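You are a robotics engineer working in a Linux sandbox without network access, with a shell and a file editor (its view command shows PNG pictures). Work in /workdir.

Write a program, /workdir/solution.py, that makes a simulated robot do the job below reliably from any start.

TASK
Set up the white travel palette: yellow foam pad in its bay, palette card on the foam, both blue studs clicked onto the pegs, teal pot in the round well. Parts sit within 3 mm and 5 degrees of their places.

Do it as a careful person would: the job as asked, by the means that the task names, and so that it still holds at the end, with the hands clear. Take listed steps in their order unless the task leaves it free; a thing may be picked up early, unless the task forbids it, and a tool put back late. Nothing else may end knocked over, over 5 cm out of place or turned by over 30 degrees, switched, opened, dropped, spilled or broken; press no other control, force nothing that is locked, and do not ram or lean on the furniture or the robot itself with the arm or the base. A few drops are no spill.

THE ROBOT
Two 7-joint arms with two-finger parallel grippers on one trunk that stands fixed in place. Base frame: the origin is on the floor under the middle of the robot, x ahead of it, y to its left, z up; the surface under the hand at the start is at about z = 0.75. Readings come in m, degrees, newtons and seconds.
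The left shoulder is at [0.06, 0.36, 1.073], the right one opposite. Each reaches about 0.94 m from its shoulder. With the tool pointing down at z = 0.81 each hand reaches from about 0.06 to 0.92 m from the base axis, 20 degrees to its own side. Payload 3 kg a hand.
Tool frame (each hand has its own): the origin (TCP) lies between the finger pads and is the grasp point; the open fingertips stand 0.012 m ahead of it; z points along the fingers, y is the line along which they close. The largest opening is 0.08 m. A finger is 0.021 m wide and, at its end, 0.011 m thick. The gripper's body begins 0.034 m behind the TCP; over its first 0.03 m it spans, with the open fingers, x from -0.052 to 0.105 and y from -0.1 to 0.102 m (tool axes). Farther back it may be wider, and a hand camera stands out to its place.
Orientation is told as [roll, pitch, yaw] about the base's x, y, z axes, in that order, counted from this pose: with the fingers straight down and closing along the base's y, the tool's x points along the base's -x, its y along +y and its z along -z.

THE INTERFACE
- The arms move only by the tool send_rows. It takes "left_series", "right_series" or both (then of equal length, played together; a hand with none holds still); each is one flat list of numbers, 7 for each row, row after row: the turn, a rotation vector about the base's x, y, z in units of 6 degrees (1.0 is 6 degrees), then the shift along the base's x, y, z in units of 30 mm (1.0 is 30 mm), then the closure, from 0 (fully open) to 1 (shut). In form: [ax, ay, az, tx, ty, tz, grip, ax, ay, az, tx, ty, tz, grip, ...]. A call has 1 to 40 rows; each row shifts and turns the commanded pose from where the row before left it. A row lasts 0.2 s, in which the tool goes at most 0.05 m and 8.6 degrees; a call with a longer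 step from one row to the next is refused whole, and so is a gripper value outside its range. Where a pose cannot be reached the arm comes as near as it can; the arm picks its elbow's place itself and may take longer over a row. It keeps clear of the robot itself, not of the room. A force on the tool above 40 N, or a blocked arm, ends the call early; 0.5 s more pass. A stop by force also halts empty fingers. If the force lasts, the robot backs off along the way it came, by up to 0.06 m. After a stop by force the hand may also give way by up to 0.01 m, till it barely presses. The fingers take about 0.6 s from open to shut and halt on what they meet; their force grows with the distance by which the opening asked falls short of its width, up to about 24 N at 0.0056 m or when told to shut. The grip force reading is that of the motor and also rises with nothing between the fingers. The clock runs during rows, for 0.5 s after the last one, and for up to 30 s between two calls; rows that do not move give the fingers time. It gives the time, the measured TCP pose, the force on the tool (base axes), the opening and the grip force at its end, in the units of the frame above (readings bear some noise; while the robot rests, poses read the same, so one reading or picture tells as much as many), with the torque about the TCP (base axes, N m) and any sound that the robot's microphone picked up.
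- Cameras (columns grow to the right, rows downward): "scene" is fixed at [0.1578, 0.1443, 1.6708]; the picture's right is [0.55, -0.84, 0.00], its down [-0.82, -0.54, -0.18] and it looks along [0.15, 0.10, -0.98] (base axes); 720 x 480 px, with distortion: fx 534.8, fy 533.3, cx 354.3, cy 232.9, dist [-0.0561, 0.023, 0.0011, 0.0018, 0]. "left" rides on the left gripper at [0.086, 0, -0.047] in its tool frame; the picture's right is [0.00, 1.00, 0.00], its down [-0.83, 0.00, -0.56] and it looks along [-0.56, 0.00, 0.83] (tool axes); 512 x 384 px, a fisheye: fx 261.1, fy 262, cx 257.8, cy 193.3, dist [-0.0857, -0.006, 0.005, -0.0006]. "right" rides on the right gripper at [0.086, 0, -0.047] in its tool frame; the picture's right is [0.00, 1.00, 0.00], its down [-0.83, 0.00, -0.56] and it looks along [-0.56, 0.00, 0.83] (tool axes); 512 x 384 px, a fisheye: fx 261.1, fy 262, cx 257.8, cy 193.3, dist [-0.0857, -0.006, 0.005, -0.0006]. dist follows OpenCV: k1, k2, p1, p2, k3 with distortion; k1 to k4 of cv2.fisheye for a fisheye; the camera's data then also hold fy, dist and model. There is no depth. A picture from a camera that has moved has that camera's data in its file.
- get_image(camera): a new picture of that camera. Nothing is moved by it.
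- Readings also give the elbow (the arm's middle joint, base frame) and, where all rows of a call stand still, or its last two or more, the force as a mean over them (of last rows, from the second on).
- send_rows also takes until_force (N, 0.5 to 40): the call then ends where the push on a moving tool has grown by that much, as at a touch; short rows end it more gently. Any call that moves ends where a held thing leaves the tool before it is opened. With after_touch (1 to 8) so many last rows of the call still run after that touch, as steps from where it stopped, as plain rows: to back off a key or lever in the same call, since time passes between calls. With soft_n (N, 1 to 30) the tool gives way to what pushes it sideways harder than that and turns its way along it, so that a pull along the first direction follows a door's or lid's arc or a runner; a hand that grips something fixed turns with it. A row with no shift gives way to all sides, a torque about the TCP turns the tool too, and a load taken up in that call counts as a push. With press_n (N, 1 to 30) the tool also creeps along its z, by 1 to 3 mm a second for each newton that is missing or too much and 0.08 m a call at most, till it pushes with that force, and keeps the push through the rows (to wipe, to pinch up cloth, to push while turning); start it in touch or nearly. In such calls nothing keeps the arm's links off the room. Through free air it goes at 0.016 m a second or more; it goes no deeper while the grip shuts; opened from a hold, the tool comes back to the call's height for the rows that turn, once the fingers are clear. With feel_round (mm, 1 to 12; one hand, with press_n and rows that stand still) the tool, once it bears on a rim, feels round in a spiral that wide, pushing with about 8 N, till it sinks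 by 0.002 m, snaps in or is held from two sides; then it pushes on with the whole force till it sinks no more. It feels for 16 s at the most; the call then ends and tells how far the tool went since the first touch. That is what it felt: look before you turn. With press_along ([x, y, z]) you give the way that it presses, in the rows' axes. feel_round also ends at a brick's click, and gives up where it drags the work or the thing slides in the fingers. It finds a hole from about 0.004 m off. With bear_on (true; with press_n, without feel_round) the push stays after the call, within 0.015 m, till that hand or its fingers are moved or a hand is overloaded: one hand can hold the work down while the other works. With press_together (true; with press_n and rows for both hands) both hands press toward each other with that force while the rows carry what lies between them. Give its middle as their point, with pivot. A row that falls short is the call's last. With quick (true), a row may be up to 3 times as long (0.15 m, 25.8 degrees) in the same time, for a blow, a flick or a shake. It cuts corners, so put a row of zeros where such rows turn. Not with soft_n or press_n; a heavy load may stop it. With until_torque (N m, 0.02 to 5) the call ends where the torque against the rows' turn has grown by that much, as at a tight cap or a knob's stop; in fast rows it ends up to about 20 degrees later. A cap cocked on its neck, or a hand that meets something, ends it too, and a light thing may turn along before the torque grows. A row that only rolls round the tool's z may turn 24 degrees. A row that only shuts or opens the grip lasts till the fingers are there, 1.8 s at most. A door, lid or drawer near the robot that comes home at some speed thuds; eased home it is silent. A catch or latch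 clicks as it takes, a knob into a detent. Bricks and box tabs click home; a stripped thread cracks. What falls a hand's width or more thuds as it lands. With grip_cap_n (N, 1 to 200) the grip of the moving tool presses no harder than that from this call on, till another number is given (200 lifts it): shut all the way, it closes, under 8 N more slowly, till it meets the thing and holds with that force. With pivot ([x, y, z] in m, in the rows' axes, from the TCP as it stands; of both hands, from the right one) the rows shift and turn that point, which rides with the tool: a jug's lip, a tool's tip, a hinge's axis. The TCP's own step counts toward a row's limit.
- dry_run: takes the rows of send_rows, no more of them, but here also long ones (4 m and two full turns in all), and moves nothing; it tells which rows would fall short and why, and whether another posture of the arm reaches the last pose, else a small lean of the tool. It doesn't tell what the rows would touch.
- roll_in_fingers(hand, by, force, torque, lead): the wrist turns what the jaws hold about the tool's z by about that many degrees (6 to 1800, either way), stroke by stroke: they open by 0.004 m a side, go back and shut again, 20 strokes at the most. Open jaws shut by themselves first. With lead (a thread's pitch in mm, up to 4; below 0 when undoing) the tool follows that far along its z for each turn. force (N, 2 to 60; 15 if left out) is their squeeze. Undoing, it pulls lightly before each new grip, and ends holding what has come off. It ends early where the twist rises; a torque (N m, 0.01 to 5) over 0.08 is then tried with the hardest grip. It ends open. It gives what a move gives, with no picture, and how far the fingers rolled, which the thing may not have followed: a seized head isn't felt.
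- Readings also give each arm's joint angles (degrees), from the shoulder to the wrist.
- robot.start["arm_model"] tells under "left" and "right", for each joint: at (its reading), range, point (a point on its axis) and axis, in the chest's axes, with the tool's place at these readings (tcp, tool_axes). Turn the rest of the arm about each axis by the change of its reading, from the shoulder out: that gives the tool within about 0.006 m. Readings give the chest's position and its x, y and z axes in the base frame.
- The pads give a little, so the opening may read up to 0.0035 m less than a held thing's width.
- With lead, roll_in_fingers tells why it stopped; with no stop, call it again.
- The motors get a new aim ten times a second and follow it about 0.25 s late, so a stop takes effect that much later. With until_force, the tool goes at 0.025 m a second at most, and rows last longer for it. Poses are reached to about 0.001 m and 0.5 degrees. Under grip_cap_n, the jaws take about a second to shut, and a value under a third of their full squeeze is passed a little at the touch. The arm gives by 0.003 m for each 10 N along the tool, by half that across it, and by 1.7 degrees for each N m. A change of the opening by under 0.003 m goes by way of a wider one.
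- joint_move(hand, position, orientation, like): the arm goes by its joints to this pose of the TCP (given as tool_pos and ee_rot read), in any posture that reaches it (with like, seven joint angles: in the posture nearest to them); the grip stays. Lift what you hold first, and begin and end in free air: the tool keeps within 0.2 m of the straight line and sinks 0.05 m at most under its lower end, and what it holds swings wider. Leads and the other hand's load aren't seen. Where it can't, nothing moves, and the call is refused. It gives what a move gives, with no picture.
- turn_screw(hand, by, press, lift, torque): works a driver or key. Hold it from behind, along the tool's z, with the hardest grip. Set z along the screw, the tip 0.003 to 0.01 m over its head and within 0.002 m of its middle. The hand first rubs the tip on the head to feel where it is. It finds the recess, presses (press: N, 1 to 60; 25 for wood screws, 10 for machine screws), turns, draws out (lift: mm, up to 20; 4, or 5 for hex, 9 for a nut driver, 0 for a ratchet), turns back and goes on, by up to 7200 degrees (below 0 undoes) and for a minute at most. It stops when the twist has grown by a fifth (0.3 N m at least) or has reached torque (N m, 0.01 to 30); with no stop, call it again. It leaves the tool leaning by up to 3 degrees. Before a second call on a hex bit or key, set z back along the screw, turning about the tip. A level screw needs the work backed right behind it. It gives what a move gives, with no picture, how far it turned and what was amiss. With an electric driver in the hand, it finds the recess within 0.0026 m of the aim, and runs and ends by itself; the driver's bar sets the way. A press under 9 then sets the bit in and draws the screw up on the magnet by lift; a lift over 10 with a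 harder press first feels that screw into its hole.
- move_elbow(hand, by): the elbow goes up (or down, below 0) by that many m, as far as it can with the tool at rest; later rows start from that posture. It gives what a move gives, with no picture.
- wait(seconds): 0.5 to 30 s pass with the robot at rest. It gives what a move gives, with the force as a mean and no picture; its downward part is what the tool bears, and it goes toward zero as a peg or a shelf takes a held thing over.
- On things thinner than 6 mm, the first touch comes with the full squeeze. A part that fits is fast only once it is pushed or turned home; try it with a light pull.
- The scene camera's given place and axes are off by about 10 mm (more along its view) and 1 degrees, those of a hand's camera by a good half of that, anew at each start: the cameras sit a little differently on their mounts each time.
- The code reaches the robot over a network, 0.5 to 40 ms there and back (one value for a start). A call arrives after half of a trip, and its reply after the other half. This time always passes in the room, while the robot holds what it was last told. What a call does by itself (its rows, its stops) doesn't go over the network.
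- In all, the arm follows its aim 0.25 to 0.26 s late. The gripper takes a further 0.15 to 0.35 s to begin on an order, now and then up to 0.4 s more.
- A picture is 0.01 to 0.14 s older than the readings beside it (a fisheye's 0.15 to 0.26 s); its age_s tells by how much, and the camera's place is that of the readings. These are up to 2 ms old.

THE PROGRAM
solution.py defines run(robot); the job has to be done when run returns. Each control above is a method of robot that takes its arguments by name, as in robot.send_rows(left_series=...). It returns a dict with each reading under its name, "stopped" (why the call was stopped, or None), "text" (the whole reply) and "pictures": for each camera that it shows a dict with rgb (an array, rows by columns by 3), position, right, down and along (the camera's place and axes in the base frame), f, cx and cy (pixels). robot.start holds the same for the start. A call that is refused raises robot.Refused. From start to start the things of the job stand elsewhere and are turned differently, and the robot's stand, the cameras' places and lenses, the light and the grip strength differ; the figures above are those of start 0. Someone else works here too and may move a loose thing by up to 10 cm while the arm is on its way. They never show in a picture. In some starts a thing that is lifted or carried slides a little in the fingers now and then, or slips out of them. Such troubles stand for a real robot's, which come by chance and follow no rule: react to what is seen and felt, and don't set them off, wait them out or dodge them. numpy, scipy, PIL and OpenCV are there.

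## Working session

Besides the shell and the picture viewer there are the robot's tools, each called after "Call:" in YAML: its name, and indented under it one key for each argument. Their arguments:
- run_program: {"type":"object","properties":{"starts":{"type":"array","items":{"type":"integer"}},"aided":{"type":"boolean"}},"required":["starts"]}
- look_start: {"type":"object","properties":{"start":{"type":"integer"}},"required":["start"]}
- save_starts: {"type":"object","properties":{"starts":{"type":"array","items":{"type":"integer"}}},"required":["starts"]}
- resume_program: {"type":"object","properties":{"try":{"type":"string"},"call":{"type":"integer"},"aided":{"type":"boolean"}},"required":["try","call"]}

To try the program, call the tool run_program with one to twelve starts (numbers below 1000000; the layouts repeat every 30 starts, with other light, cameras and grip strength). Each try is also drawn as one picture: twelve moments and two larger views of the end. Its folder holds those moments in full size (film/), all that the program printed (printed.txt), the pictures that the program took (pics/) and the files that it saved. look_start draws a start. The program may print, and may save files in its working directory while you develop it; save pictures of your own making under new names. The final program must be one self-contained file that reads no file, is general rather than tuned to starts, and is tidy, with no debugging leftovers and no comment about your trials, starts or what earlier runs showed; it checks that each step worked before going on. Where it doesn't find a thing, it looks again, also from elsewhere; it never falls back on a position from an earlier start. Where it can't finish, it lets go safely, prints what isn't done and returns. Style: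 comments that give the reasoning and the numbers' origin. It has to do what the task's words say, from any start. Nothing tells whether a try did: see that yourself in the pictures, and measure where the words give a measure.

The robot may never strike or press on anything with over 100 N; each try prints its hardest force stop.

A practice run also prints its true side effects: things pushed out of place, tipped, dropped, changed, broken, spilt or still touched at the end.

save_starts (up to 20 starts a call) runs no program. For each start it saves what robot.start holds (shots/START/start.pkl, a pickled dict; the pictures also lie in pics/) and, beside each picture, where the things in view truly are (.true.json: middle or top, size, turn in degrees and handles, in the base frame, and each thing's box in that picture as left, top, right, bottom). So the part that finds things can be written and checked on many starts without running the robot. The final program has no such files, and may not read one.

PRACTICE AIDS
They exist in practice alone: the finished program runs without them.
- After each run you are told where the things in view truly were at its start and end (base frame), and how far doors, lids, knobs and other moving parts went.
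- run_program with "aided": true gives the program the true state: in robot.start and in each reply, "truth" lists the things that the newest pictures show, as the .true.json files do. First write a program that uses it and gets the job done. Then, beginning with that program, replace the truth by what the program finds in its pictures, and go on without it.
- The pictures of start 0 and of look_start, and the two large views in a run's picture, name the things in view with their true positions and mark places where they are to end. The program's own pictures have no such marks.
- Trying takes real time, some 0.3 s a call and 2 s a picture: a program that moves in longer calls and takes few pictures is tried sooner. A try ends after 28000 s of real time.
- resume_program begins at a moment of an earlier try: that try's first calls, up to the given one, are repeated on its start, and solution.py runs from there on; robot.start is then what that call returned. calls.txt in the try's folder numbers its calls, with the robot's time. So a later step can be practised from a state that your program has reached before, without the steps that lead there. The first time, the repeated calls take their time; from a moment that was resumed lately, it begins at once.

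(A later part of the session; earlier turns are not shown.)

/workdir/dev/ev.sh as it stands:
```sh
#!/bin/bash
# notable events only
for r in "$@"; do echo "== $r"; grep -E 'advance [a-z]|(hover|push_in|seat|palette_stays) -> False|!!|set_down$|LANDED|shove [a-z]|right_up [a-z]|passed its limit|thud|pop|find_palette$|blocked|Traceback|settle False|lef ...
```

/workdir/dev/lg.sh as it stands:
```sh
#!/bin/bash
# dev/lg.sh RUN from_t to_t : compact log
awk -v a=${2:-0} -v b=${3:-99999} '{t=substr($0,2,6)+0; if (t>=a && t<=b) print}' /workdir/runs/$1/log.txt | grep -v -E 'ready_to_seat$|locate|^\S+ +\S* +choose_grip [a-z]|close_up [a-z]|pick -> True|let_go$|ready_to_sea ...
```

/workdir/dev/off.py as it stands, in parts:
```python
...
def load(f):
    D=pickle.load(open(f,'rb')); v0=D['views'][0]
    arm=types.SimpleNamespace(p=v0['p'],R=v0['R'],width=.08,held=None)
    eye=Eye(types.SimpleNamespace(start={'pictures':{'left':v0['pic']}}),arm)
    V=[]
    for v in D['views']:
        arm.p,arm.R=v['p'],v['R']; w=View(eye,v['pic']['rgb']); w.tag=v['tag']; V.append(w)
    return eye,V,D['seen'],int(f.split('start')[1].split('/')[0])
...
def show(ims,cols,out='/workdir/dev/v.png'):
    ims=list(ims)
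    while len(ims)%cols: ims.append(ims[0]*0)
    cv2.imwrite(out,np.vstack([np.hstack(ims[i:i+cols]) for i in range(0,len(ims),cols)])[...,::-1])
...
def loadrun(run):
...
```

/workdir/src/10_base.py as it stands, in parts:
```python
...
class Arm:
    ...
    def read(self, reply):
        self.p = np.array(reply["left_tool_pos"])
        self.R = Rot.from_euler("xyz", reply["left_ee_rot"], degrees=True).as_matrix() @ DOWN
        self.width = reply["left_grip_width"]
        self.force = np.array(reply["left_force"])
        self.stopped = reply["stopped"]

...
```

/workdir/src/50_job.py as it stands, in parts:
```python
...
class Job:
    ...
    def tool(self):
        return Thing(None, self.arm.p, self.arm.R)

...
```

```bash
cd /workdir && W=2500 dev/ev.sh 018_start20 018_start44 018_start39; ls runs/018_start39 runs/018_start39/film | head -60
```

```text
== 018_start20
find_palette 57:outer @[-86 -39 7] tilt 0 !seat find_palette 136:outer @[-90 -54 12] tilt 90 !seat 211:outer !reach_down 267:outer settle False [523.1 268.6 765.6] [-0.7 0.5 0.1] [-0.22 0.27 ready_to_seat- set_down 324:outer 377:pot @[81 65 16] tilt 90 !seat 438:pot settle False [666.7 117.7 771.8] [-0.4 -0.3 -0 ] [-0.17 0.04 ready_to_seat- set_down 496:pot ready_to_seat- set_down 540:pot ready_to_seat- set_down 586:pot @[84 69 16] tilt 90 !seat 651:pot ready_to_seat- set_down 702:pot push_in- push_in- 

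== 018_start44
find_palette 55:outer @[-81 79 7] tilt 180 !seat 119:outer !reach_down 184:outer !reach_down 249:outer !reach_down 324:outer ready_to_seat- set_down 380:outer !reach_down 433:outer ready_to_seat- set_down 496:outer @[-98 -87 7] tilt 180 !seat 

== 018_start39
find_palette find_palette 91:outer * None thud [535.7 362.6 800 ] [-0.5 -0.4 0.3] w 43.9 @[-3 156 7] tilt 0 !seat 158:outer * None thud [537.8 354.9 800.9] [0 0.5 0.9] w 44.3 @[-73 -142 -743] tilt 180 [0.0, 0.014] !seat !! Stuck in search the next part is not to be found 

runs/018_start39:
calls.txt
ck50.pkl
ck94.pkl
data.pkl
film
film.png
log.txt
pics
printed.txt
solution.py

runs/018_start39/film:
00_0s.png
01_20s.png
02_39s.png
03_55s.png
04_83s.png
05_104s.png
06_126s.png
07_154s.png
08_212s.png
09_240s.png
10_325s.png
11_381s.png
```

```bash
cd /workdir && dev/lg.sh 018_start39 100 420 | head -150
```

```text
[103.7] pictures 22 .. 24
[103.7] close_up -> stud[657. 348.5 750.1] y0.0 m0.94 ERR[-0. 0.5 0.1] 0.0
[103.7] choose_grip -> (tool[657. 348.5 764.6] yaw -45 lean 0.0 st 0.518, 36.0)
[112.5] picture 25
[112.5] fit stud[657. 348.9 750.1] y0.0 m0.87 ERR[0. 0.9 0.1] 0.0
[112.5] reach_down stud[657. 348.5 750.1] y0.0 m0.94 ERR[-0. 0.5 0.1] 0.0 tool[657. 348.5 764.6] yaw -45 lean 0.0 st 0.518 36.0
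[117.2] settle True [657.1 348. 778.4] [0.1 -0.5 -0.2] [0.07 0.07 -0. ]
[120.5] settle True [657.3 348.7 764.4] [0.3 0.2 -0.2] [0.14 0.14 -0. ]
[121.9] jaws 0 -> 22.7 at [657.3 348.7 764.4] [0.1 0.7 0.2]
[123.2] picture 26
[123.2] fit stud[658.1 348.9 768.6] y-45.0 p-2.0 r0.0 m0.85 ERR[0.3 0.7 0.6] 0.0
[123.2] held [0. 0. 14.3] [0.2 -0. ] w 22.7
[123.2] seat stud on the outer peg
[123.2] carry tool[534.3 363.2 779.4] yaw -37 lean 0.2 st 0.396
[123.2] height 800 via [array([577., 319.])]
[126.2] DROP stud [5. -39. 0.]
[127.7] * None thud [535.7 362.6 800. ] [-0.5 -0.4 0.3] w 43.9
[128.7] picture 27
[128.7] LANDED stud [-3. 156. 7.] tilt 0 [0.75, 0.764]
[128.7] !! Lost in seat 
[131.1] search
[141.3] pictures 28 .. 30
[141.3] fit palette[583.5 287.3 750.1] y-82.3 m0.97 ERR[-0.5 -0.7 -3.7] -0.3
[141.3] seated {}
[158.1] pictures 31 .. 36
[158.1] survey
[158.1] foam pad[703. 486.9 763.9] y112.0 p-0.9 r3.3 m1.00 ERR[0.2 1. -0.1] -0.0
[158.1] card[761.1 422.8 763.3] y11.8 p-1.3 r-0.3 m0.99 ERR[0.1 0.8 0.6] -0.2
[158.1] stud[737.4 311.4 750.7] y-0.0 p-2.6 r-1.0 m0.88 ERR[-0.3 0.5 0.7] 0.0
[158.1] pot[729.5 185.7 749.8] y0.1 p-1.2 r7.0 m0.79 ERR[-0.1 1.8 -0.3] 0.0
[158.1] pad rest[655.5 451.5 750.1] y175.6 m0.72 ERR[0.5 0.5 0.1] 0.6
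[158.1] lid[901. 403.8 750.1] y86.2 m0.69
[158.1] cutting mat[885. 70. 750.1] y91.9 m0.59 ERR[-10. 10. 0.6] 1.9
[158.1] === checkpoint call 94
[158.1] advance stud on the outer peg
[191.0] pictures 37 .. 39
[191.0] close_up -> stud[737.9 311.3 750.1] y0.0 m0.90 ERR[-0.1 0.3 0.1] 0.0
[191.0] choose_grip -> (tool[737.9 311.3 764.6] yaw -52 lean 0.0 st 0.600, 36.0)
[200.8] picture 40
[200.8] fit stud[738.1 311.7 750.1] y0.0 m0.85 ERR[0.1 0.7 0.1] 0.0
[200.8] reach_down stud[737.9 311.3 750.1] y0.0 m0.90 ERR[-0.1 0.3 0.1] 0.0 tool[737.9 311.3 764.6] yaw -52 lean 0.0 st 0.600 36.0
[203.3] settle True [737.8 311.3 778.3] [-0.1 0. -0.3] [0.12 -0.16 -0.1 ]
[205.9] settle True [737.9 311.2 764.9] [-0. -0.1 0.3] [0.12 -0.16 -0.1 ]
[207.3] jaws 0 -> 22.9 at [737.9 310.9 765. ] [-1.1 0.2 -0.2]
[208.6] picture 41
[208.6] fit stud[737.9 311.5 768. ] y-52.6 p-0.6 r0.2 m0.87 ERR[0.9 -0.5 0. ] 0.0
[208.6] held [0.3 -0. 14.9] [-0. -0.] w 22.9
[208.6] seat stud on the outer peg
[208.6] carry tool[536.5 356.8 780. ] yaw -52 lean 0.0 st 0.397
[208.6] height 801 via [array([635., 297.])]
[212.1] DROP stud [11. -37. 0.]
[213.4] * None thud [537.8 354.9 800.9] [0. 0.5 0.9] w 44.3
[214.3] picture 42
[214.3] LANDED stud [-73. -142. -743.] tilt 180 [0.0, 0.014]
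[214.3] !! Lost in seat 
[216.8] search
[227.4] pictures 43 .. 45
[227.4] fit palette[583.8 287.4 750.1] y-82.3 m0.97 ERR[-0.2 -0.6 -3.7] -0.3
[227.4] seated {}
[243.8] pictures 46 .. 51
[243.8] survey
[243.8] foam pad[703.3 486.5 764. ] y111.9 p-0.3 r2.3 m0.99 ERR[0.4 0.6 0. ] -0.1
[243.8] card[761.3 422.6 763.3] y11.8 p-1.2 r-0.1 m1.00 ERR[0.3 0.6 0.6] -0.2
[243.8] pot[729.3 186.4 750.1] y0.1 p-0.8 r9.0 m0.79 ERR[-0.5 2. -0.1] 0.0
[243.8] pad rest[656. 451.4 750.1] y175.4 m0.72 ERR[1. 0.4 0.1] 0.4
[243.8] lid[901.2 403.8 750.1] y86.3 m0.68
[243.8] cutting mat[890. 70. 750.1] y91.9 m0.60 ERR[-5. 10. 0.6] 1.9
[282.6] pictures 52 .. 54
[282.6] fit palette[583.6 287.5 750.1] y-82.3 m0.96 ERR[-0.4 -0.5 -3.7] -0.3
[282.6] seated {}
[299.9] pictures 55 .. 60
[299.9] survey
[299.9] foam pad[703.3 486.5 764.9] y111.6 p-0.4 r0.7 m1.00 ERR[0.3 0.6 0.9] -0.4
[299.9] card[761.3 422.3 763.5] y11.7 p-1.5 r0.0 m0.96 ERR[0.3 0.3 0.8] -0.3
[299.9] pot[732.6 184.6 749. ] y-0.3 p6.5 r5.4 m0.85 ERR[0.9 1.2 -1.1] 0.0
[299.9] pad rest[655.2 451.6 750.1] y174.9 m0.70
[299.9] lid[902.6 404.2 750.1] y86.4 m0.71 ERR[0.6 0.2 0.1] 0.4
[299.9] cutting mat[890. 65. 750.1] y88.9 m0.76 ERR[-5. 5. 0.6] -1.1
[332.6] pictures 61 .. 63
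[332.6] fit palette[583.7 287.4 750.1] y-82.3 m0.97 ERR[-0.3 -0.6 -3.7] -0.3
[332.6] seated {}
[348.8] pictures 64 .. 69
[348.8] survey
[348.8] foam pad[703.1 486.3 764. ] y111.8 p-0.8 r1.8 m0.99 ERR[0.2 0.4 0. ] -0.2
[348.8] card[761.4 422. 762.8] y11.6 p-1.2 r-0.0 m1.00 ERR[0.4 -0. 0.1] -0.4
[348.8] pot[726.4 185.3 750. ] y0.4 p-6.9 r7.3 m0.85 ERR[-1.8 1.3 -0.2] 0.0
[348.8] pad rest[655.3 451.1 750.1] y175.6 m0.84 ERR[0.3 0.1 0.1] 0.6
[348.8] lid[898. 402.8 750.1] y86.3 m0.75
[348.8] cutting mat[885. 65. 750.1] y88.9 m0.44 ERR[-10. 5. 0.6] -1.1
[348.8] !! Stuck in search the next part is not to be found
```

```bash
cd /workdir && dev/lg.sh 018_start44 85 520 | grep -v -E 'foam pad|card\[|pad rest|lid\[|cutting mat|pictures|survey|seated|fit palette|checkpoint' | head -150
```

```text
[88.0] DROP stud [6. 39. 0.]
[90.2] picture 16
[90.2] LANDED stud [-81. 79. 7.] tilt 180 [0.75, 0.764]
[90.2] !! Lost in seat 
[92.7] search
[119.3] stud[777.9 187.7 750.6] y-0.0 p-0.4 r-3.8 m0.93 ERR[-0.1 0.1 0.6] 0.0
[119.3] stud[725.3 260.9 753. ] y0.2 p-8.2 r2.3 m0.82 ERR[0.3 0.6 3. ] 0.0
[119.3] pot[779.9 269.9 749.6] y-0.0 p-0.8 r-1.2 m0.74 ERR[0.1 -0.8 -0.4] 0.0
[119.3] advance stud on the outer peg
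[138.2] close_up -> stud[726.4 260.7 765.2] y-0.1 p-1.2 r3.0 FLIPPED m0.75 ERR[0.3 0.3 1.2] 0.0
[138.2] choose_grip -> (tool[725.1 255.5 766. ] yaw -105 lean 44.0 st 0.605, 36.0)
[148.8] picture 29
[148.8] fit stud[726.2 259.7 765.3] y-0.1 p-1.2 r3.0 FLIPPED m0.71 ERR[0.1 -0.6 1.3] 0.0
[148.8] reach_down stud[726.4 260.7 765.2] y-0.1 p-1.2 r3.0 FLIPPED m0.75 ERR[0.3 0.3 1.2] 0.0 tool[725.1 255.5 766. ] yaw -105 lean 44.0 st 0.605 36.0
[152.6] settle True [722.3 246.2 776.2] [-0.4 0.1 0.1] [0.16 0.19 0.23]
[153.8] * touch [723.4 247.1 774.1] [0.4 -0.5 -0.5] w 35.7
[153.8] !! Lost in reach_down 
[156.8] search
[168.2] fit pot[628.9 110.4 755.2] y-95.1 m0.18 ERR[-141.1 -138.6 4.2] 0.0
[184.4] stud[777.9 188.1 750.4] y-0.0 p-1.0 r-0.2 m0.92 ERR[0.1 0.1 0.4] 0.0
[184.4] stud[725. 260.7 752.8] y0.2 p-9.9 r1.8 m0.90 ERR[0.2 0.4 2.7] 0.0
[184.4] pot[767.5 256.9 751.2] y1.9 p-8.8 r23.6 m0.31 ERR[-0.2 1.9 -1.3] 0.0
[184.4] advance stud on the outer peg
[203.3] close_up -> stud[726.5 260.4 765.4] y0.0 p-0.1 r0.4 FLIPPED m0.92 ERR[0.5 0.4 1.4] 0.0
[203.3] choose_grip -> (tool[721.7 258.5 766. ] yaw -157 lean 44.0 st 0.513, 36.0)
[216.2] picture 42
[216.2] fit stud[725.9 260.3 765.4] y0.0 p-0.1 r0.4 FLIPPED m0.68 ERR[-0.1 0.2 1.4] 0.0
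[216.2] reach_down stud[726.5 260.4 765.4] y0.0 p-0.1 r0.4 FLIPPED m0.92 ERR[0.5 0.4 1.4] 0.0 tool[721.7 258.5 766. ] yaw -157 lean 44.0 st 0.513 36.0
[218.7] settle True [712. 254.9 776. ] [-0.7 0.1 -0.1] [-0.07 -0.03 0.14]
[220.7] * touch [718.6 257.6 770.3] [0.1 0.5 0.1] w 36.5
[220.7] !! Lost in reach_down 
[223.1] search
[249.1] stud[777.8 187.4 750.7] y-0.1 p-2.5 r-3.8 m0.90 ERR[0.1 -0.1 0.7] 0.0
[249.1] stud[725.5 260.4 752.8] y-0.0 p-7.2 r-0.7 m0.85 ERR[0.4 0.5 2.7] 0.0
[249.1] pot[784.2 250.5 767.2] y-71.0 p-87.9 r2.0 FLIPPED m0.66 ERR[-0.8 0.1 1.1] 0.0
[249.1] advance stud on the outer peg
[276.9] close_up -> stud[726.3 260.1 765.7] y0.0 p1.0 r1.0 FLIPPED m0.88 ERR[0.4 0. 1.7] 0.0
[276.9] choose_grip -> (tool[723.2 256. 766.5] yaw -126 lean 44.0 st 0.552, 30.0)
[290.0] picture 55
[290.0] fit stud[725.9 260. 765.7] y0.0 p1.0 r1.0 FLIPPED m0.75 ERR[0. -0.1 1.7] 0.0
[290.0] reach_down stud[726.3 260.1 765.7] y0.0 p1.0 r1.0 FLIPPED m0.88 ERR[0.4 0. 1.7] 0.0 tool[723.2 256. 766.5] yaw -126 lean 44.0 st 0.552 30.0
[292.7] settle True [717.7 248.8 775.8] [0.5 0.4 -0.7] [-0.05 0.07 -0.06]
[294.7] * touch [721.6 254.5 768.3] [0.2 -0.2 0.2] w 29.5
[294.7] !! Lost in reach_down 
[297.6] search
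[324.4] stud[778.2 187.1 749.6] y-0.1 p-2.0 r-3.2 m0.93 ERR[0.5 -0.5 -0.4] 0.0
[324.4] stud[725.6 260.7 752.7] y0.2 p-8.3 r2.9 m0.84 ERR[0.6 0.3 2.6] 0.0
[324.4] pot[784. 249.5 766.3] y-146.4 p-87.8 r1.1 m0.66 ERR[-0.9 -0.3 0.8] 0.0
[324.4] advance stud on the outer peg
[349.2] close_up -> stud[726.8 260.5 765.6] y0.0 p0.1 r1.7 FLIPPED m0.92 ERR[0.8 0.3 1.6] 0.0
[349.2] choose_grip -> (tool[723.9 258.5 766.1] yaw 34 lean 28.0 st 0.537, 36.0)
[357.9] picture 68
[357.9] fit stud[725.4 259.4 765.7] y0.0 p0.1 r1.7 FLIPPED m0.77 ERR[-0.6 -0.8 1.7] 0.0
[357.9] reach_down stud[726.8 260.5 765.6] y0.0 p0.1 r1.7 FLIPPED m0.92 ERR[0.8 0.3 1.6] 0.0 tool[723.9 258.5 766.1] yaw 34 lean 28.0 st 0.537 36.0
[360.5] settle True [718.3 255. 779.1] [0. -0.1 0.6] [0.08 -0.08 0.15]
[362.6] settle True [723.8 257.9 766.3] [-0.1 -0.6 0.2] [0.08 -0.08 0.05]
[363.9] jaws 0 -> 22.9 at [723.8 257.9 766.3] [-0.5 -0.2 -0.7]
[365.2] picture 69
[365.2] fit stud[731.3 262.1 782.2] y-145.9 p1.8 r-1.4 FLIPPED m0.73 ERR[3.2 1.9 0.2] 0.0
[365.2] held [-6.5 -0. 4.3] [28.9 0. ] w 22.9
[365.2] ready_to_seat -> False
[365.2] set_down
[365.2] carry tool[715. 180. 766.6] yaw -90 lean 44.0 st 0.661
[365.2] height 809 via [array([758., 197.])]
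[371.9] lower
[376.6] lower -> -3.7
[380.6] advance stud on the outer peg
[392.8] close_up -> stud[713.4 174.1 762.3] y-0.8 p0.0 r-89.1 FLIPPED m0.88 ERR[0.5 0.1 0.2] 0.0
[392.8] choose_grip -> (tool[713.5 181.4 765.9] yaw 89 lean 44.0 st 0.588, 36.0)
[401.9] picture 73
[401.9] fit stud[713.2 174.1 764.6] y-0.8 p0.0 r-89.1 FLIPPED m0.90 ERR[0.3 0.1 2.5] 0.0
[401.9] reach_down stud[713.4 174.1 762.3] y-0.8 p0.0 r-89.1 FLIPPED m0.88 ERR[0.5 0.1 0.2] 0.0 tool[713.5 181.4 765.9] yaw 89 lean 44.0 st 0.588 36.0
[403.7] * touch [713.6 194. 781. ] [-0.4 0.4 1.1] w 35.4
[403.7] !! Lost in reach_down 
[406.4] search
[433.4] stud[778.1 187.8 750.3] y-0.0 p-0.2 r-1.3 m0.88 ERR[0.1 -0. 0.3] 0.0
[433.4] stud[711.7 178.6 755.8] y-1.5 p-9.1 r-18.6 m0.81 ERR[-0.2 -0.2 0.3] 0.0
[433.4] pot[785.1 250.3 766.7] y-93.1 p-87.6 r2.4 m0.64 ERR[-0.9 -0.3 0.8] 0.0
[433.4] advance stud on the outer peg
[465.8] close_up -> stud[713.2 173.7 763.5] y-1.1 p-44.0 r-46.0 FLIPPED m0.83 ERR[0.2 -0.3 1.4] 0.0
[465.8] choose_grip -> (tool[713.2 180.9 765.4] yaw -90 lean 28.0 st 0.584, 36.0)
[475.9] picture 86
[475.9] fit stud[713. 173.7 763.4] y-1.1 p-44.0 r-46.0 FLIPPED m0.95 ERR[-0. -0.3 1.3] 0.0
[475.9] reach_down stud[713.2 173.7 763.5] y-1.1 p-44.0 r-46.0 FLIPPED m0.83 ERR[0.2 -0.3 1.4] 0.0 tool[713.2 180.9 765.4] yaw -90 lean 28.0 st 0.584 36.0
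[478.2] settle True [712.9 187.5 778.4] [-0.3 -0. 0.6] [-0.1 -0.18 -0.07]
[480.5] * touch [713.5 182.4 766.4] [0.7 -0.5 -0.1] w 36.2
[481.8] jaws 0 -> 22.7 at [713.1 183.2 766.1] [0.4 -0.3 -0.3]
[483.1] picture 87
[483.1] fit stud[713.4 174.1 780.7] y91.5 p87.3 r0.1 FLIPPED m0.92 ERR[0.5 -0.9 0.4] 0.0
[483.1] held [-7.2 0. 6.8] [62.8 -0. ] w 22.7
[483.1] ready_to_seat -> False
[483.1] set_down
[483.1] carry tool[715.5 228.3 760.1] yaw -75 lean 44.0 st 0.678
[483.1] height 802 via []
[487.2] lower
[491.9] * touch [714.2 227.2 766. ] [-0.1 0.4 0.6] w 22.7
[491.9] lower -> 0.1
[496.1] advance stud on the outer peg
[508.5] close_up -> stud[715. 226. 749.9] y-0.0 m0.93 ERR[-0. -0. -0.1] 0.0
[508.5] choose_grip -> (tool[715. 226. 764.4] yaw -52 lean 0.0 st 0.589, 36.0)
[517.9] picture 91
[517.9] fit stud[714.9 225.9 749.9] y-0.0 m0.91 ERR[-0.1 -0.1 -0.1] 0.0
[517.9] reach_down stud[715. 226. 749.9] y-0.0 m0.93 ERR[-0. -0. -0.1] 0.0 tool[715. 226. 764.4] yaw -52 lean 0.0 st 0.589 36.0
```

```bash
cd /workdir && cat > dev/u1.py <<'E'
exec(open('/workdir/dev/off.py').read())
V=loadrun('018_start44')
last=None
for i,v in enumerate(V):
    a=[a for a in v.truth if a['name']=='teal water pot']
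    if a:
        s=(np.round(np.array(a[0]['centre'])*1000).tolist(),a[0]['tilt'])
        if s!=last: print(i,v.tag,s,(v.tool.p*1000).round())
        last=s
show([V[i].rgb.astype(np.uint8) for i in (26,29,42,55)],2)
E
python3 dev/u1.py; ls runs/018_start44/film; tail -5 runs/018_start44/printed.txt | cut -c1-400
```

```text
0 views ([780.0, 271.0, 765.0], 0) [ 511.  212. 1006.]
26 views ([779.0, 241.0, 765.0], 0) [747. 280. 850.]
29 pick ([765.0, 242.0, 768.0], 75) [722. 239. 782.]
30 views ([770.0, 249.0, 766.0], 90) [616. 190. 860.]
74 views ([771.0, 249.0, 766.0], 90) [657. 177. 861.]
91 pick ([777.0, 237.0, 766.0], 90) [714. 225. 788.]
00_0s.png
01_25s.png
02_53s.png
03_82s.png
04_110s.png
05_147s.png
06_180s.png
07_245s.png
08_322s.png
09_400s.png
10_483s.png
11_577s.png
Not done: stud on the outer peg, pot in the well (dev guard).
pictures 103 robot s 576.8 real s 744
```

View /workdir/dev/v.png

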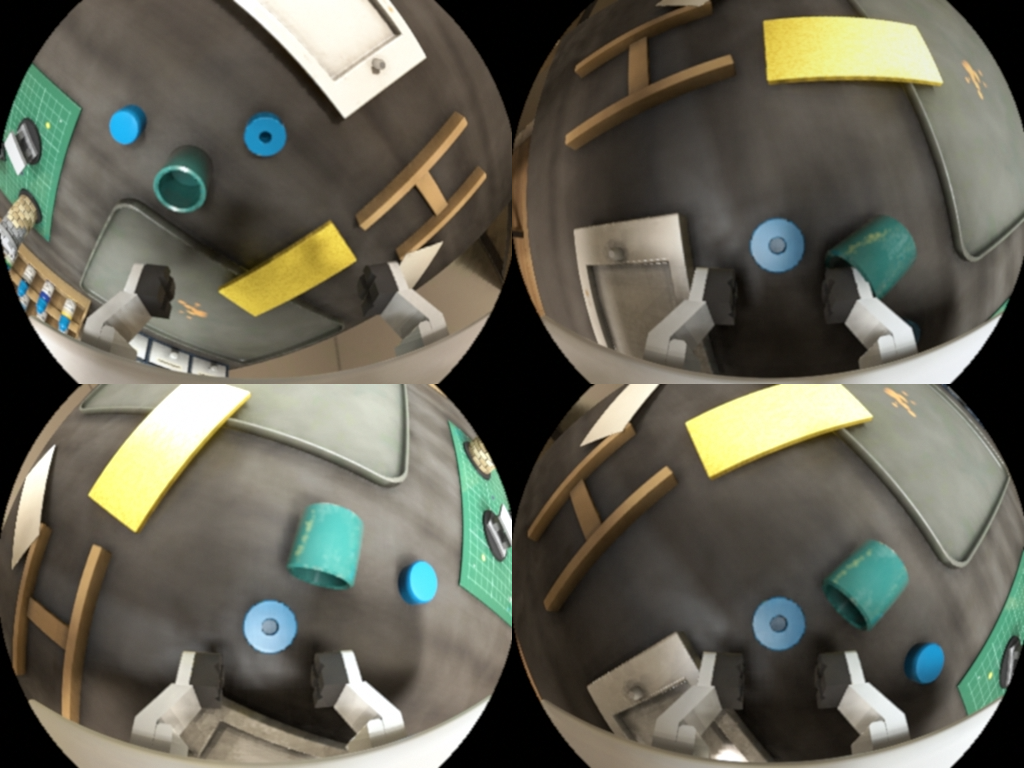

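```bash
cd /workdir && dev/lg.sh 018_start20 130 800 | grep -v -E 'foam pad|card\[|pad rest|lid\[|cutting mat|pictures|survey|seated|checkpoint|reach_down [a-z]|picture [0-9]' | cut -c1-140 | head -170
```

```text
[136.3] stud[743.8 363. 749.9] y0.0 p-0.8 r0.8 m0.84 ERR[-0. -0.1 -0.1] 0.0
[136.3] stud[537.8 297.6 750.9] y-0.1 p-1.6 r-4.1 m0.82 ERR[-0. 0.1 0.9] 0.0
[136.3] pot[583.9 35.3 750. ] y-0.4 p8.2 r5.0 m0.81 ERR[1.7 1. -0.2] 0.0
[136.3] advance stud on the outer peg
[156.3] close_up -> stud[538.1 298.3 750. ] y-0.0 m0.88 ERR[0.1 0.3 0. ] 0.0
[156.3] choose_grip -> (tool[538.1 298.3 764.5] yaw -52 lean 0.0 st 0.406, 36.0)
[168.0] fit stud[538.3 298.1 750. ] y-0.0 m0.89 ERR[0.3 0.1 0. ] 0.0
[171.2] settle True [538.5 298.3 778.4] [0.4 0. -0.1] [0.02 0.14 0.1 ]
[176.6] settle True [537.8 298.3 764.7] [-0.3 0. 0.2] [-0.2 0.1 0.2]
[177.9] jaws 0 -> 23.0 at [537.8 298.3 764.7] [0.4 1. 0.2]
[179.2] fit stud[539. 298.4 766.3] y-52.3 p0.2 r-0.3 m0.83 ERR[1. -0.5 -0.7] 0.0
[179.2] held [-0.2 0. 14.7] [-0.1 0. ] w 23.0
[179.2] seat stud on the outer peg
[179.2] carry tool[540. 272.5 779.7] yaw -51 lean 0.1 st 0.408
[179.2] height 801 via []
[180.8] DROP stud [-4. -39. -0.]
[183.0] LANDED stud [-90. -54. 12.] tilt 90 [0.75, 0.774]
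[183.0] !! Lost in seat 
[185.5] search
[195.6] fit palette[593.3 188.4 750. ] y-81.0 m0.99 ERR[0.3 -0.6 -3.8] 0.0
[211.7] stud[743.7 362.3 750.3] y-0.0 p-2.3 r-1.0 m0.88 ERR[0. -0.5 0.3] 0.0
[211.7] stud[526.2 269.8 756.6] y0.4 p-13.9 r3.3 m0.86 ERR[1.8 0.4 1.4] 0.0
[211.7] pot[584.6 35.5 750.3] y-0.4 p8.7 r4.8 m0.78 ERR[2.3 1.2 0. ] 0.0
[211.7] advance stud on the outer peg
[229.7] close_up -> stud[533.4 269.9 762.4] y5.1 p-89.1 r0.1 FLIPPED m0.89 ERR[0.5 -0.3 0.3] 0.0
[229.7] choose_grip -> (tool[526.2 268.7 765.9] yaw -171 lean 44.0 st 0.338, 36.0)
[237.4] fit stud[533.5 269.5 763.9] y5.1 p-89.1 r0.1 FLIPPED m0.77 ERR[0.6 -0.6 1.8] 0.0
[238.6] !! Lost in reach_down 
[241.2] search
[250.8] fit palette[593.2 188.4 750. ] y-80.9 m0.88 ERR[0.2 -0.6 -3.8] 0.1
[267.0] stud[743.5 363.1 750.2] y-0.0 p-2.4 r-1.4 m0.92 ERR[-0.2 0.3 0.2] 0.0
[267.0] stud[527.7 269.5 757.6] y0.7 p-7.5 r10.7 m0.84 ERR[2.6 -0.8 2.4] 0.0
[267.0] pot[584.8 35.9 750.7] y-0.5 p9.9 r5.8 m0.77 ERR[2.3 1.4 0.4] 0.0
[267.0] advance stud on the outer peg
[286.2] close_up -> stud[533.6 269.4 762. ] y-176.2 p-89.3 r-0.0 m0.93 ERR[0.7 -0.5 0.1] 0.0
[286.2] choose_grip -> (tool[523.8 268.1 765.5] yaw 7 lean 28.0 st 0.340, 36.0)
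[294.8] fit stud[533.6 269.8 762.7] y-176.2 p-89.3 r-0.0 m0.88 ERR[0.6 -0.1 0.8] 0.0
[300.1] settle True [517.3 267.5 777.7] [0. 0.2 -0.2] [-0.06 -0.21 0.19]
[306.5] * touch [523.1 268.6 765.6] [-0.1 0.2 0.4] w 36.3
[306.5] settle False [523.1 268.6 765.6] [-0.7 0.5 0.1] [-0.22 0.27 0.24]
[307.8] jaws 0 -> 22.9 at [523. 268.5 765.7] [-0.1 -0.8 -0.6]
[309.1] fit stud[533.7 270.2 780.5] y-156.4 p89.4 r0.2 FLIPPED m0.85 ERR[-0.2 0.3 1.4] 0.0
[309.1] held [-7.6 -0. 8.3] [61.2 0. ] w 22.9
[309.1] ready_to_seat -> False
[309.1] set_down
[309.1] carry tool[671.2 183. 761.6] yaw -60 lean 44.0 st 0.686
[309.1] height 802 via [array([608., 363.])]
[315.5] lower
[320.2] * touch [670.5 180. 766. ] [0. 0.4 -0.6] w 22.9
[320.2] lower -> 0.1
[324.4] advance stud on the outer peg
[336.4] close_up -> stud[668.1 182.2 750. ] y-0.0 m1.00 ERR[0.1 0.2 0. ] 0.0
[336.4] choose_grip -> (tool[668.1 182.2 764.5] yaw -53 lean 0.0 st 0.554, 36.0)
[346.4] fit stud[668.1 182.7 750. ] y-0.0 m0.87 ERR[0.1 0.7 0. ] 0.0
[348.6] settle True [667.5 181.7 778.6] [-0.6 -0.5 0.1] [0. 0. 0.2]
[352.2] settle True [667.8 182.1 764.7] [-0.3 -0.1 0.2] [0. 0. 0.1]
[353.5] jaws 0 -> 22.6 at [667.8 182.1 764.7] [-0.5 0. -0.1]
[354.8] fit stud[667.6 181.9 767.5] y-52.4 p-0.5 r0.0 m0.83 ERR[0.6 -0.2 -0.5] 0.0
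[354.8] held [-0.2 -0. 14.7] [0. 0.] w 22.6
[354.8] seat stud on the outer peg
[354.8] hover stud[579.4 274.1 765. ] y-50.9 m0.00 ERR[-87.6 92.1 -3. ] 0.0
[354.8] carry tool[579.3 274.2 779.7] yaw -51 lean 0.0 st 0.446
[354.8] height 801 via [array([672., 237.])]
[357.7] fit stud[579.5 276. 784. ] y-50.9 p-3.6 r0.1 m0.75 ERR[0.8 -0.4 -1. ] 0.0
[357.7] held [-0.2 -0. 14.7] [-0. 0.] w 22.6
[357.7] palette_stays
[357.7] palette_stays -> True
[357.7] hover -> True
[357.7] push_in tool[579.3 274.2 779.7] yaw -51 lean 0.0 st 0.446
[360.0] settle True [579.2 274. 790.1] [-0.1 -0.2 -0.1] [0.05 -0.22 -0.05]
[362.7] * touch snap [580.2 273.6 779.5] [-2.1 1.9 -0.1] w 22.5
[362.7] push_in -> True
[366.9] seat -> True
[377.1] fit palette[593.5 188.5 750. ] y-81.0 m0.99 ERR[-0.5 0.5 -3.8] -0.0
[377.1] fit stud[579.9 273.8 764.6] y-81.0 m0.97 ERR[-0.1 0.8 -0.4] 0.0
[377.1] advance pot in the well
[386.9] close_up -> pot[579.9 33.4 750. ] y-0.0 m0.79 ERR[-0.1 0.4 0. ] 0.0
[386.9] choose_grip -> (tool[579.9 33.4 776. ] yaw -75 lean 0.0 st 0.533, 44.0)
[392.7] fit pot[580.3 33.3 750. ] y-0.0 m0.68 ERR[0.3 0.3 0. ] 0.0
[395.3] settle True [579.6 33.8 795.2] [-0.3 0.4 0.7] [-0.02 -0.32 -0.1 ]
[401.3] settle True [579.7 34.2 776.2] [-0.2 0.8 0.2] [0.05 -0.19 -0.1 ]
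[403.0] jaws 0 -> 31.8 at [579.6 34.2 776.2] [0. 0.3 0.2]
[404.3] fit pot[579.9 33.4 767.4] y-75.1 p-0.3 r0.2 m0.56 ERR[0.9 -1.7 -0.6] 0.0
[404.3] held [-0.8 0. 26.2] [-0. -0.] w 31.8
[404.3] seat pot in the well
[404.3] carry tool[643.2 112.6 782.2] yaw -66 lean 0.0 st 0.551
[404.3] height 800 via []
[406.6] DROP pot [5. 37. -0.]
[408.0] jaws 52.0 -> 51.7 at [642.4 116. 798.6] [-0.1 0.2 0. ]
[408.9] LANDED pot [81. 65. 16.] tilt 90 [0.744, 0.789]
[408.9] !! Lost in seat 
[411.3] search
[421.8] fit palette[593.5 188.4 750. ] y-81.1 m1.00 ERR[-0.5 0.4 -3.8] -0.1
[421.8] fit stud[580. 273.7 764.6] y-81.1 m0.98 ERR[-0. 0.7 -0.4] 0.0
[438.0] stud[743.8 362.8 750.1] y-0.0 p-0.4 r-0.8 m0.88 ERR[-0.1 -0.1 0.1] 0.0
[438.0] pot[656. 113.1 769.1] y-87.4 p-80.5 r-8.9 FLIPPED m0.64 ERR[-0.2 -0.1 2.2] 0.0
[438.0] advance pot in the well
[463.2] close_up -> pot[683.6 124.7 765.4] y-157.4 p-86.5 r0.0 m0.52 ERR[-0.3 0. 0.3] 0.0
[463.2] choose_grip -> (tool[667.1 118. 771.8] yaw -158 lean 44.0 st 0.508, 44.0)
[473.8] fit pot[683.8 124.2 765.2] y-157.4 p-86.5 r0.0 m0.16 ERR[-0.1 -0.4 0.1] 0.0
[476.4] settle True [654.8 113.1 785.7] [-0.4 -0.1 0.5] [-0.08 0.19 0.2 ]
[479.9] * touch [666.7 117.7 771.8] [-0.2 -0.9 1.4] w 44.8
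[479.9] settle False [666.7 117.7 771.8] [-0.4 -0.3 -0. ] [-0.17 0.04 -0.13]
[481.6] jaws 0 -> 31.6 at [666.6 117.7 771.7] [-0.9 0.9 0.3]
[482.9] fit pot[682.4 123.7 780.7] y-153.4 p-89.1 r0.1 m0.23 ERR[-1.6 -0.9 -3.1] 0.0
[482.9] held [8.9 0. 17.3] [-42.6 -0. ] w 31.6
[482.9] ready_to_seat -> False
[482.9] set_down
[482.9] carry tool[668.9 203.9 769.9] yaw -75 lean 28.0 st 0.516
[482.9] height 793 via [array([708., 129.])]
[489.1] lower
[492.0] * touch [669.7 205.4 774.5] [-0.5 -0.1 -0.3] w 31.6
[492.0] lower -> 0.9
[496.1] advance pot in the well
[508.0] close_up -> pot[671. 211.7 780.1] y0.2 p-0.6 r0.7 FLIPPED m0.65 ERR[-0.1 0.5 0.1] 0.0
[508.0] choose_grip -> (tool[666.6 205.3 772.9] yaw -125 lean 44.0 st 0.525, 44.0)
[519.6] fit pot[673.5 211. 780.1] y0.2 p-0.6 r0.7 FLIPPED m0.10 ERR[2.3 -0.2 0.1] 0.0
[521.5] settle True [659.1 195. 787.1] [-0.2 0.3 0.9] [0.09 -0.21 0.05]
[524.7] settle True [666.1 204.9 773.5] [-0.5 -0.4 0.6] [0.09 -0.21 0.05]
[526.6] jaws 0 -> 31.7 at [666.8 205.3 773.5] [0. 0.1 -0.2]
[527.9] fit pot[671.1 213.5 796.5] y55.3 p0.6 r-0.1 FLIPPED m0.06 ERR[1.2 2.6 -1.5] 0.0
[527.9] held [10.1 0. 0.5] [-44.6 0. ] w 31.7
[527.9] ready_to_seat -> False
[527.9] set_down
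[527.9] carry tool[667.2 204.9 774.7] yaw -60 lean 28.0 st 0.496
[527.9] height 799 via []
[533.0] lower
[536.1] * touch [668.5 206.6 779.2] [-0.4 1.1 -0.1] w 31.7
[536.1] lower -> -0.1
[540.1] advance pot in the well
[551.7] close_up -> pot[666.6 220.2 765.6] y31.2 p-45.0 r45.0 m0.64 ERR[0.4 -0.6 -0.4] 0.0
[551.7] choose_grip -> (tool[675.8 205. 768.4] yaw -59 lean 44.0 st 0.682, 44.0)
[563.7] fit pot[667.2 220.6 770.1] y31.2 p-45.0 r45.0 m0.10 ERR[1. -0.3 4.1] 0.0
[569.1] settle True [683. 193.5 781.6] [0.5 -0.5 -0.1] [-0.01 -0.18 -0.2 ]
[572.3] settle True [676. 204.7 768.3] [0.2 -0.3 -0.1] [0.21 0.04 0.07]
[574.2] jaws 0 -> 31.0 at [676.2 204.8 768.3] [-0.2 0.2 0.7]
[575.5] fit pot[668.3 218.4 784.7] y-56.5 p-88.1 r0.1 m0.17 ERR[1. -1.4 1.2] 0.0
[575.5] held [11.1 0. 14.6] [-45.9 -0. ] w 31.0
[575.5] ready_to_seat -> False
[575.5] set_down
[575.5] carry tool[669.6 201.6 768.8] yaw -75 lean 28.0 st 0.517
[575.5] height 793 via []
[579.8] lower
[582.7] * touch [671.2 205.4 773.2] [0.6 0.4 0.9] w 31.0
[582.7] lower -> 0.1
[586.9] advance pot in the well
[598.9] close_up -> pot[668.9 210.7 750. ] y-74.6 m0.79 ERR[-0.1 -0.3 0. ] 0.0
[598.9] choose_grip -> (tool[668.9 210.7 776. ] yaw -60 lean 0.0 st 0.546, 44.0)
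[607.2] fit pot[669.3 210.5 750. ] y-74.6 m0.73 ERR[0.3 -0.5 0. ] 0.0
[610.4] settle True [669.2 211.3 794.3] [0.3 0.6 -0.2] [-0.01 0.22 -0.2 ]
[615.0] settle True [669.2 210.2 776.6] [0.3 -0.5 0.6] [0.04 0.14 -0.2 ]
[616.7] jaws 0 -> 31.9 at [669.2 210.2 776.6] [-0.1 -0.7 0.2]
[618.0] fit pot[668.8 208.6 767.8] y-60.2 p0.5 r-0.1 m0.49 ERR[0.8 -1.3 -0.2] 0.0
[618.0] held [0.6 -0. 26.6] [0.1 0. ] w 31.9
[618.0] seat pot in the well
[618.0] carry tool[642.2 104.9 782.6] yaw -66 lean 0.1 st 0.554
[618.0] height 800 via [array([691., 127.])]
[620.7] DROP pot [11. 35. -0.]
[622.0] jaws 52.0 -> 51.7 at [641.7 107.6 801.2] [-0.2 0.6 -0.1]
[622.9] LANDED pot [84. 69. 16.] tilt 90 [0.747, 0.785]
[622.9] !! Lost in seat 
[625.4] search
[635.9] fit palette[593.5 188.3 750. ] y-81.1 m0.97 ERR[-0.5 0.3 -3.8] -0.1
[635.9] fit stud[580. 273.6 764.3] y-81.1 m0.97 ERR[0. 0.6 -0.7] 0.0
[651.9] stud[743.8 362.8 749.7] y-0.0 p-0.9 r-0.6 m0.88 ERR[-0.1 -0.1 -0.3] 0.0
[651.9] pot[671.3 124.1 751. ] y2.1 p-9.9 r23.9 m0.34 ERR[-1.1 2. -1.6] 0.0
[651.9] advance pot in the well
[668.4] close_up -> pot[661.4 108.6 769.4] y-71.1 p-43.7 r-45.7 FLIPPED m0.43 ERR[0. -1.2 1.9] 0.0
[668.4] choose_grip -> (tool[677.4 116.3 770.8] yaw 22 lean 44.5 st 0.693, 44.0)
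[681.9] fit pot[660.9 107.8 761.6] y-71.1 p-43.7 r-45.7 FLIPPED m0.10 ERR[-0.4 -2.1 -5.8] 0.0
```

```bash
cd /workdir && dev/lg.sh 018_start20 690 900 | grep -v -E 'foam pad|card\[|pad rest|lid\[|cutting mat|pictures|survey|checkpoint|reach_down [a-z]|picture [0-9]' | cut -c1-150 | head -70
```

```text
[690.1] fit pot[660.6 106.7 785.4] y-107.6 p-80.3 r-7.2 FLIPPED m0.09 ERR[-0.8 -0.2 -0.3] 0.0
[690.1] held [11.9 -0. 13.2] [-51.3 -0. ] w 31.6
[690.1] ready_to_seat -> False
[690.1] set_down
[690.1] carry tool[669.6 201.6 768.5] yaw -75 lean 28.0 st 0.517
[690.1] height 794 via []
[695.7] lower
[698.8] * touch [669.5 202.1 772.8] [-0.3 0.2 0.6] w 31.6
[698.8] lower -> -0.8
[702.1] advance pot in the well
[714.0] close_up -> pot[669.1 207. 750. ] y-74.9 m0.81 ERR[0.1 0. 0. ] 0.0
[714.0] choose_grip -> (tool[669.1 207. 776. ] yaw -60 lean 0.0 st 0.547, 44.0)
[721.8] fit pot[669.7 206.4 750. ] y-74.9 m0.65 ERR[0.7 -0.6 0. ] 0.0
[726.7] settle True [669.3 207.1 795.2] [0.2 0.1 0.7] [0.19 -0.12 -0.2 ]
[729.9] settle True [669.6 207.1 775.9] [0.5 0.1 -0.1] [0.19 -0.12 -0.2 ]
[731.8] jaws 0 -> 31.2 at [668.7 207.8 775.7] [-0.5 0. 1. ]
[733.1] fit pot[671.1 204.8 767.4] y-59.7 p-0.4 r0.3 m0.52 ERR[1.1 -1.4 -0.6] 0.0
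[733.1] held [-3. 0. 25.7] [-0.4 0. ] w 31.2
[733.1] seat pot in the well
[733.1] hover pot[605.8 110.5 756. ] y-66.1 m0.00 ERR[-64.2 -95.5 -12. ] 0.0
[733.1] carry tool[604.5 113.5 781.7] yaw -66 lean 0.4 st 0.515
[733.1] height 799 via []
[735.4] fit pot[608.8 109.2 769.8] y-66.4 p-1.2 r-0.3 m0.61 ERR[2. -3. -1.2] 0.0
[735.4] held [-3. 0. 25.7] [-0.4 0. ] w 31.2
[735.4] palette_stays
[735.4] palette_stays -> True
[735.4] hover -> True
[735.4] push_in tool[604.5 113.5 781.7] yaw -66 lean 0.4 st 0.515
[737.3] settle True [604.4 113.6 792.6] [-0.1 0.1 0.4] [0.04 -0.09 0.16]
[739.2] * touch [605. 113.2 786.8] [1.1 -1.1 0.5] w 31.2
[739.2] push_in -> False
[740.1] push_in tool[603.9 114.7 781.7] yaw -66 lean 0.4 st 0.514
[744.5] settle True [604.2 114.9 792. ] [0.3 0.2 -0.2] [-0.1 -0.26 0.26]
[745.9] * touch [604.2 114.4 789.7] [0.3 -0.5 0.1] w 31.2
[745.9] push_in -> False
[746.8] push_in tool[605. 112.2 781.7] yaw -66 lean 0.4 st 0.516
[752.1] settle True [605.1 112.5 792.5] [0.1 0.3 0.3] [-0.12 0.27 0.06]
[754.6] * touch [605.4 112.4 781.8] [-0.1 -1.4 0.5] w 31.2
[754.6] push_in -> True
[758.7] seat -> True
[769.3] fit palette[593.1 188.7 750. ] y-81.2 m0.95 ERR[0.1 -0.3 -3.8] -0.2
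[769.3] fit pot[604.9 110.6 755.8] y-81.2 m0.75 ERR[-0.1 -0.4 -0.2] 0.0
[769.3] fit stud[580. 274. 764.4] y-81.2 m0.97 ERR[-0. -0. -0.6] 0.0
[769.3] seated {'pot in the wel': [0.3, -0.3, 0.0], 'stud on the ou': [0.5, 0.0, 0.0]}
```

```bash
cd /workdir && grep -n -E '^ *[0-9]+.*(23[5-9]|24[0-1])\.[0-9]' runs/018_start20/calls.txt | cut -c1-330 | head -12; python3 - <<'E'
import pickle
s=pickle.load(open('/workdir/shots/0/start.pkl','rb'))
for j in s['arm_model']['left']['joints'] if 'joints' in s['arm_model']['left'] else s['arm_model']['left']: print(j)
E
```

```text
127:127 236.1 s send_rows
128:128 237.4 s send_rows
129:129 237.4 s get_image
130:130 238.6 s send_rows
131:131 239.9 s send_rows
132:132 241.2 s send_rows
at
range
point
axis
slides
tcp
tool_axes
```

```bash
cd /workdir && awk '{t=substr($0,2,6)+0; if (t>=229 && t<=242) print}' runs/018_start20/log.txt | cut -c1-200
```

```text
[ 229.7]     pictures 45 .. 47
[ 229.7]   close_up -> stud[533.4 269.9 762.4] y5.1 p-89.1 r0.1 FLIPPED m0.89 ERR[ 0.5 -0.3  0.3] 0.0
[ 229.7]   choose_grip stud[533.4 269.9 762.4] y5.1 p-89.1 r0.1 FLIPPED m0.89 ERR[ 0.5 -0.3  0.3] 0.0
[ 229.7]   choose_grip -> (tool[526.2 268.7 765.9] yaw -171 lean 44.0 st 0.338, 36.0)
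[ 229.7]   pick stud[533.4 269.9 762.4] y5.1 p-89.1 r0.1 FLIPPED m0.89 ERR[ 0.5 -0.3  0.3] 0.0 tool[526.2 268.7 765.9] yaw -171 lean 44.0 st 0.338 36.0
[ 237.4]     jaws 36.0 -> 36.5 at [509.  264.6 841.9] [ 0.5 -0.9 -0.5]
[ 237.4]     picture 48
[ 237.4]     fit stud[533.5 269.5 763.9] y5.1 p-89.1 r0.1 FLIPPED m0.77 ERR[ 0.6 -0.6  1.8] 0.0
[ 237.4]     reach_down stud[533.4 269.9 762.4] y5.1 p-89.1 r0.1 FLIPPED m0.89 ERR[ 0.5 -0.3  0.3] 0.0 tool[526.2 268.7 765.9] yaw -171 lean 44.0 st 0.338 36.0
[ 238.6]       !! Lost in reach_down 
[ 238.6] let_go
[ 241.2] search
[ 241.2]   inspect
```

```bash
cd /workdir && python3 - <<'E'
import pickle,numpy as np
np.set_printoptions(suppress=True,precision=4)
s=pickle.load(open('/workdir/shots/0/start.pkl','rb'))
m=s['arm_model']['left']
for k in m: print(k, np.array(m[k]) if k!='slides' else m[k])
E
```

```text
at [-19.64 -21.52   2.02 141.91   0.86  59.61 -18.19]
range [[-164.  164.]
 [ -99.   99.]
 [-164.  164.]
 [   6.  174.]
 [-164.  164.]
 [ -33.  179.]
 [-209.  119.]]
point [[ 0.06    0.36    0.    ]
 [ 0.06    0.36    0.    ]
 [-0.0492  0.3211  0.294 ]
 [ 0.0241  0.3441  0.3242]
 [ 0.3788  0.4593  0.2011]
 [ 0.3788  0.4593  0.2011]
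 [ 0.4623  0.4868  0.094 ]]
axis [[ 0.      0.     -1.    ]
 [-0.336   0.9419  0.    ]
 [ 0.3455  0.1233 -0.9303]
 [-0.3049  0.9523  0.0129]
 [-0.8194 -0.2693  0.506 ]
 [-0.3122  0.95    0.    ]
 [ 0.0001  0.0001  1.    ]]
slides [False, False, False, False, False, False, False]
tcp [ 0.4623  0.4868 -0.006 ]
tool_axes [[-1.      0.0001  0.0001]
 [ 0.0001  1.     -0.0001]
 [-0.0001 -0.0001 -1.    ]]
```

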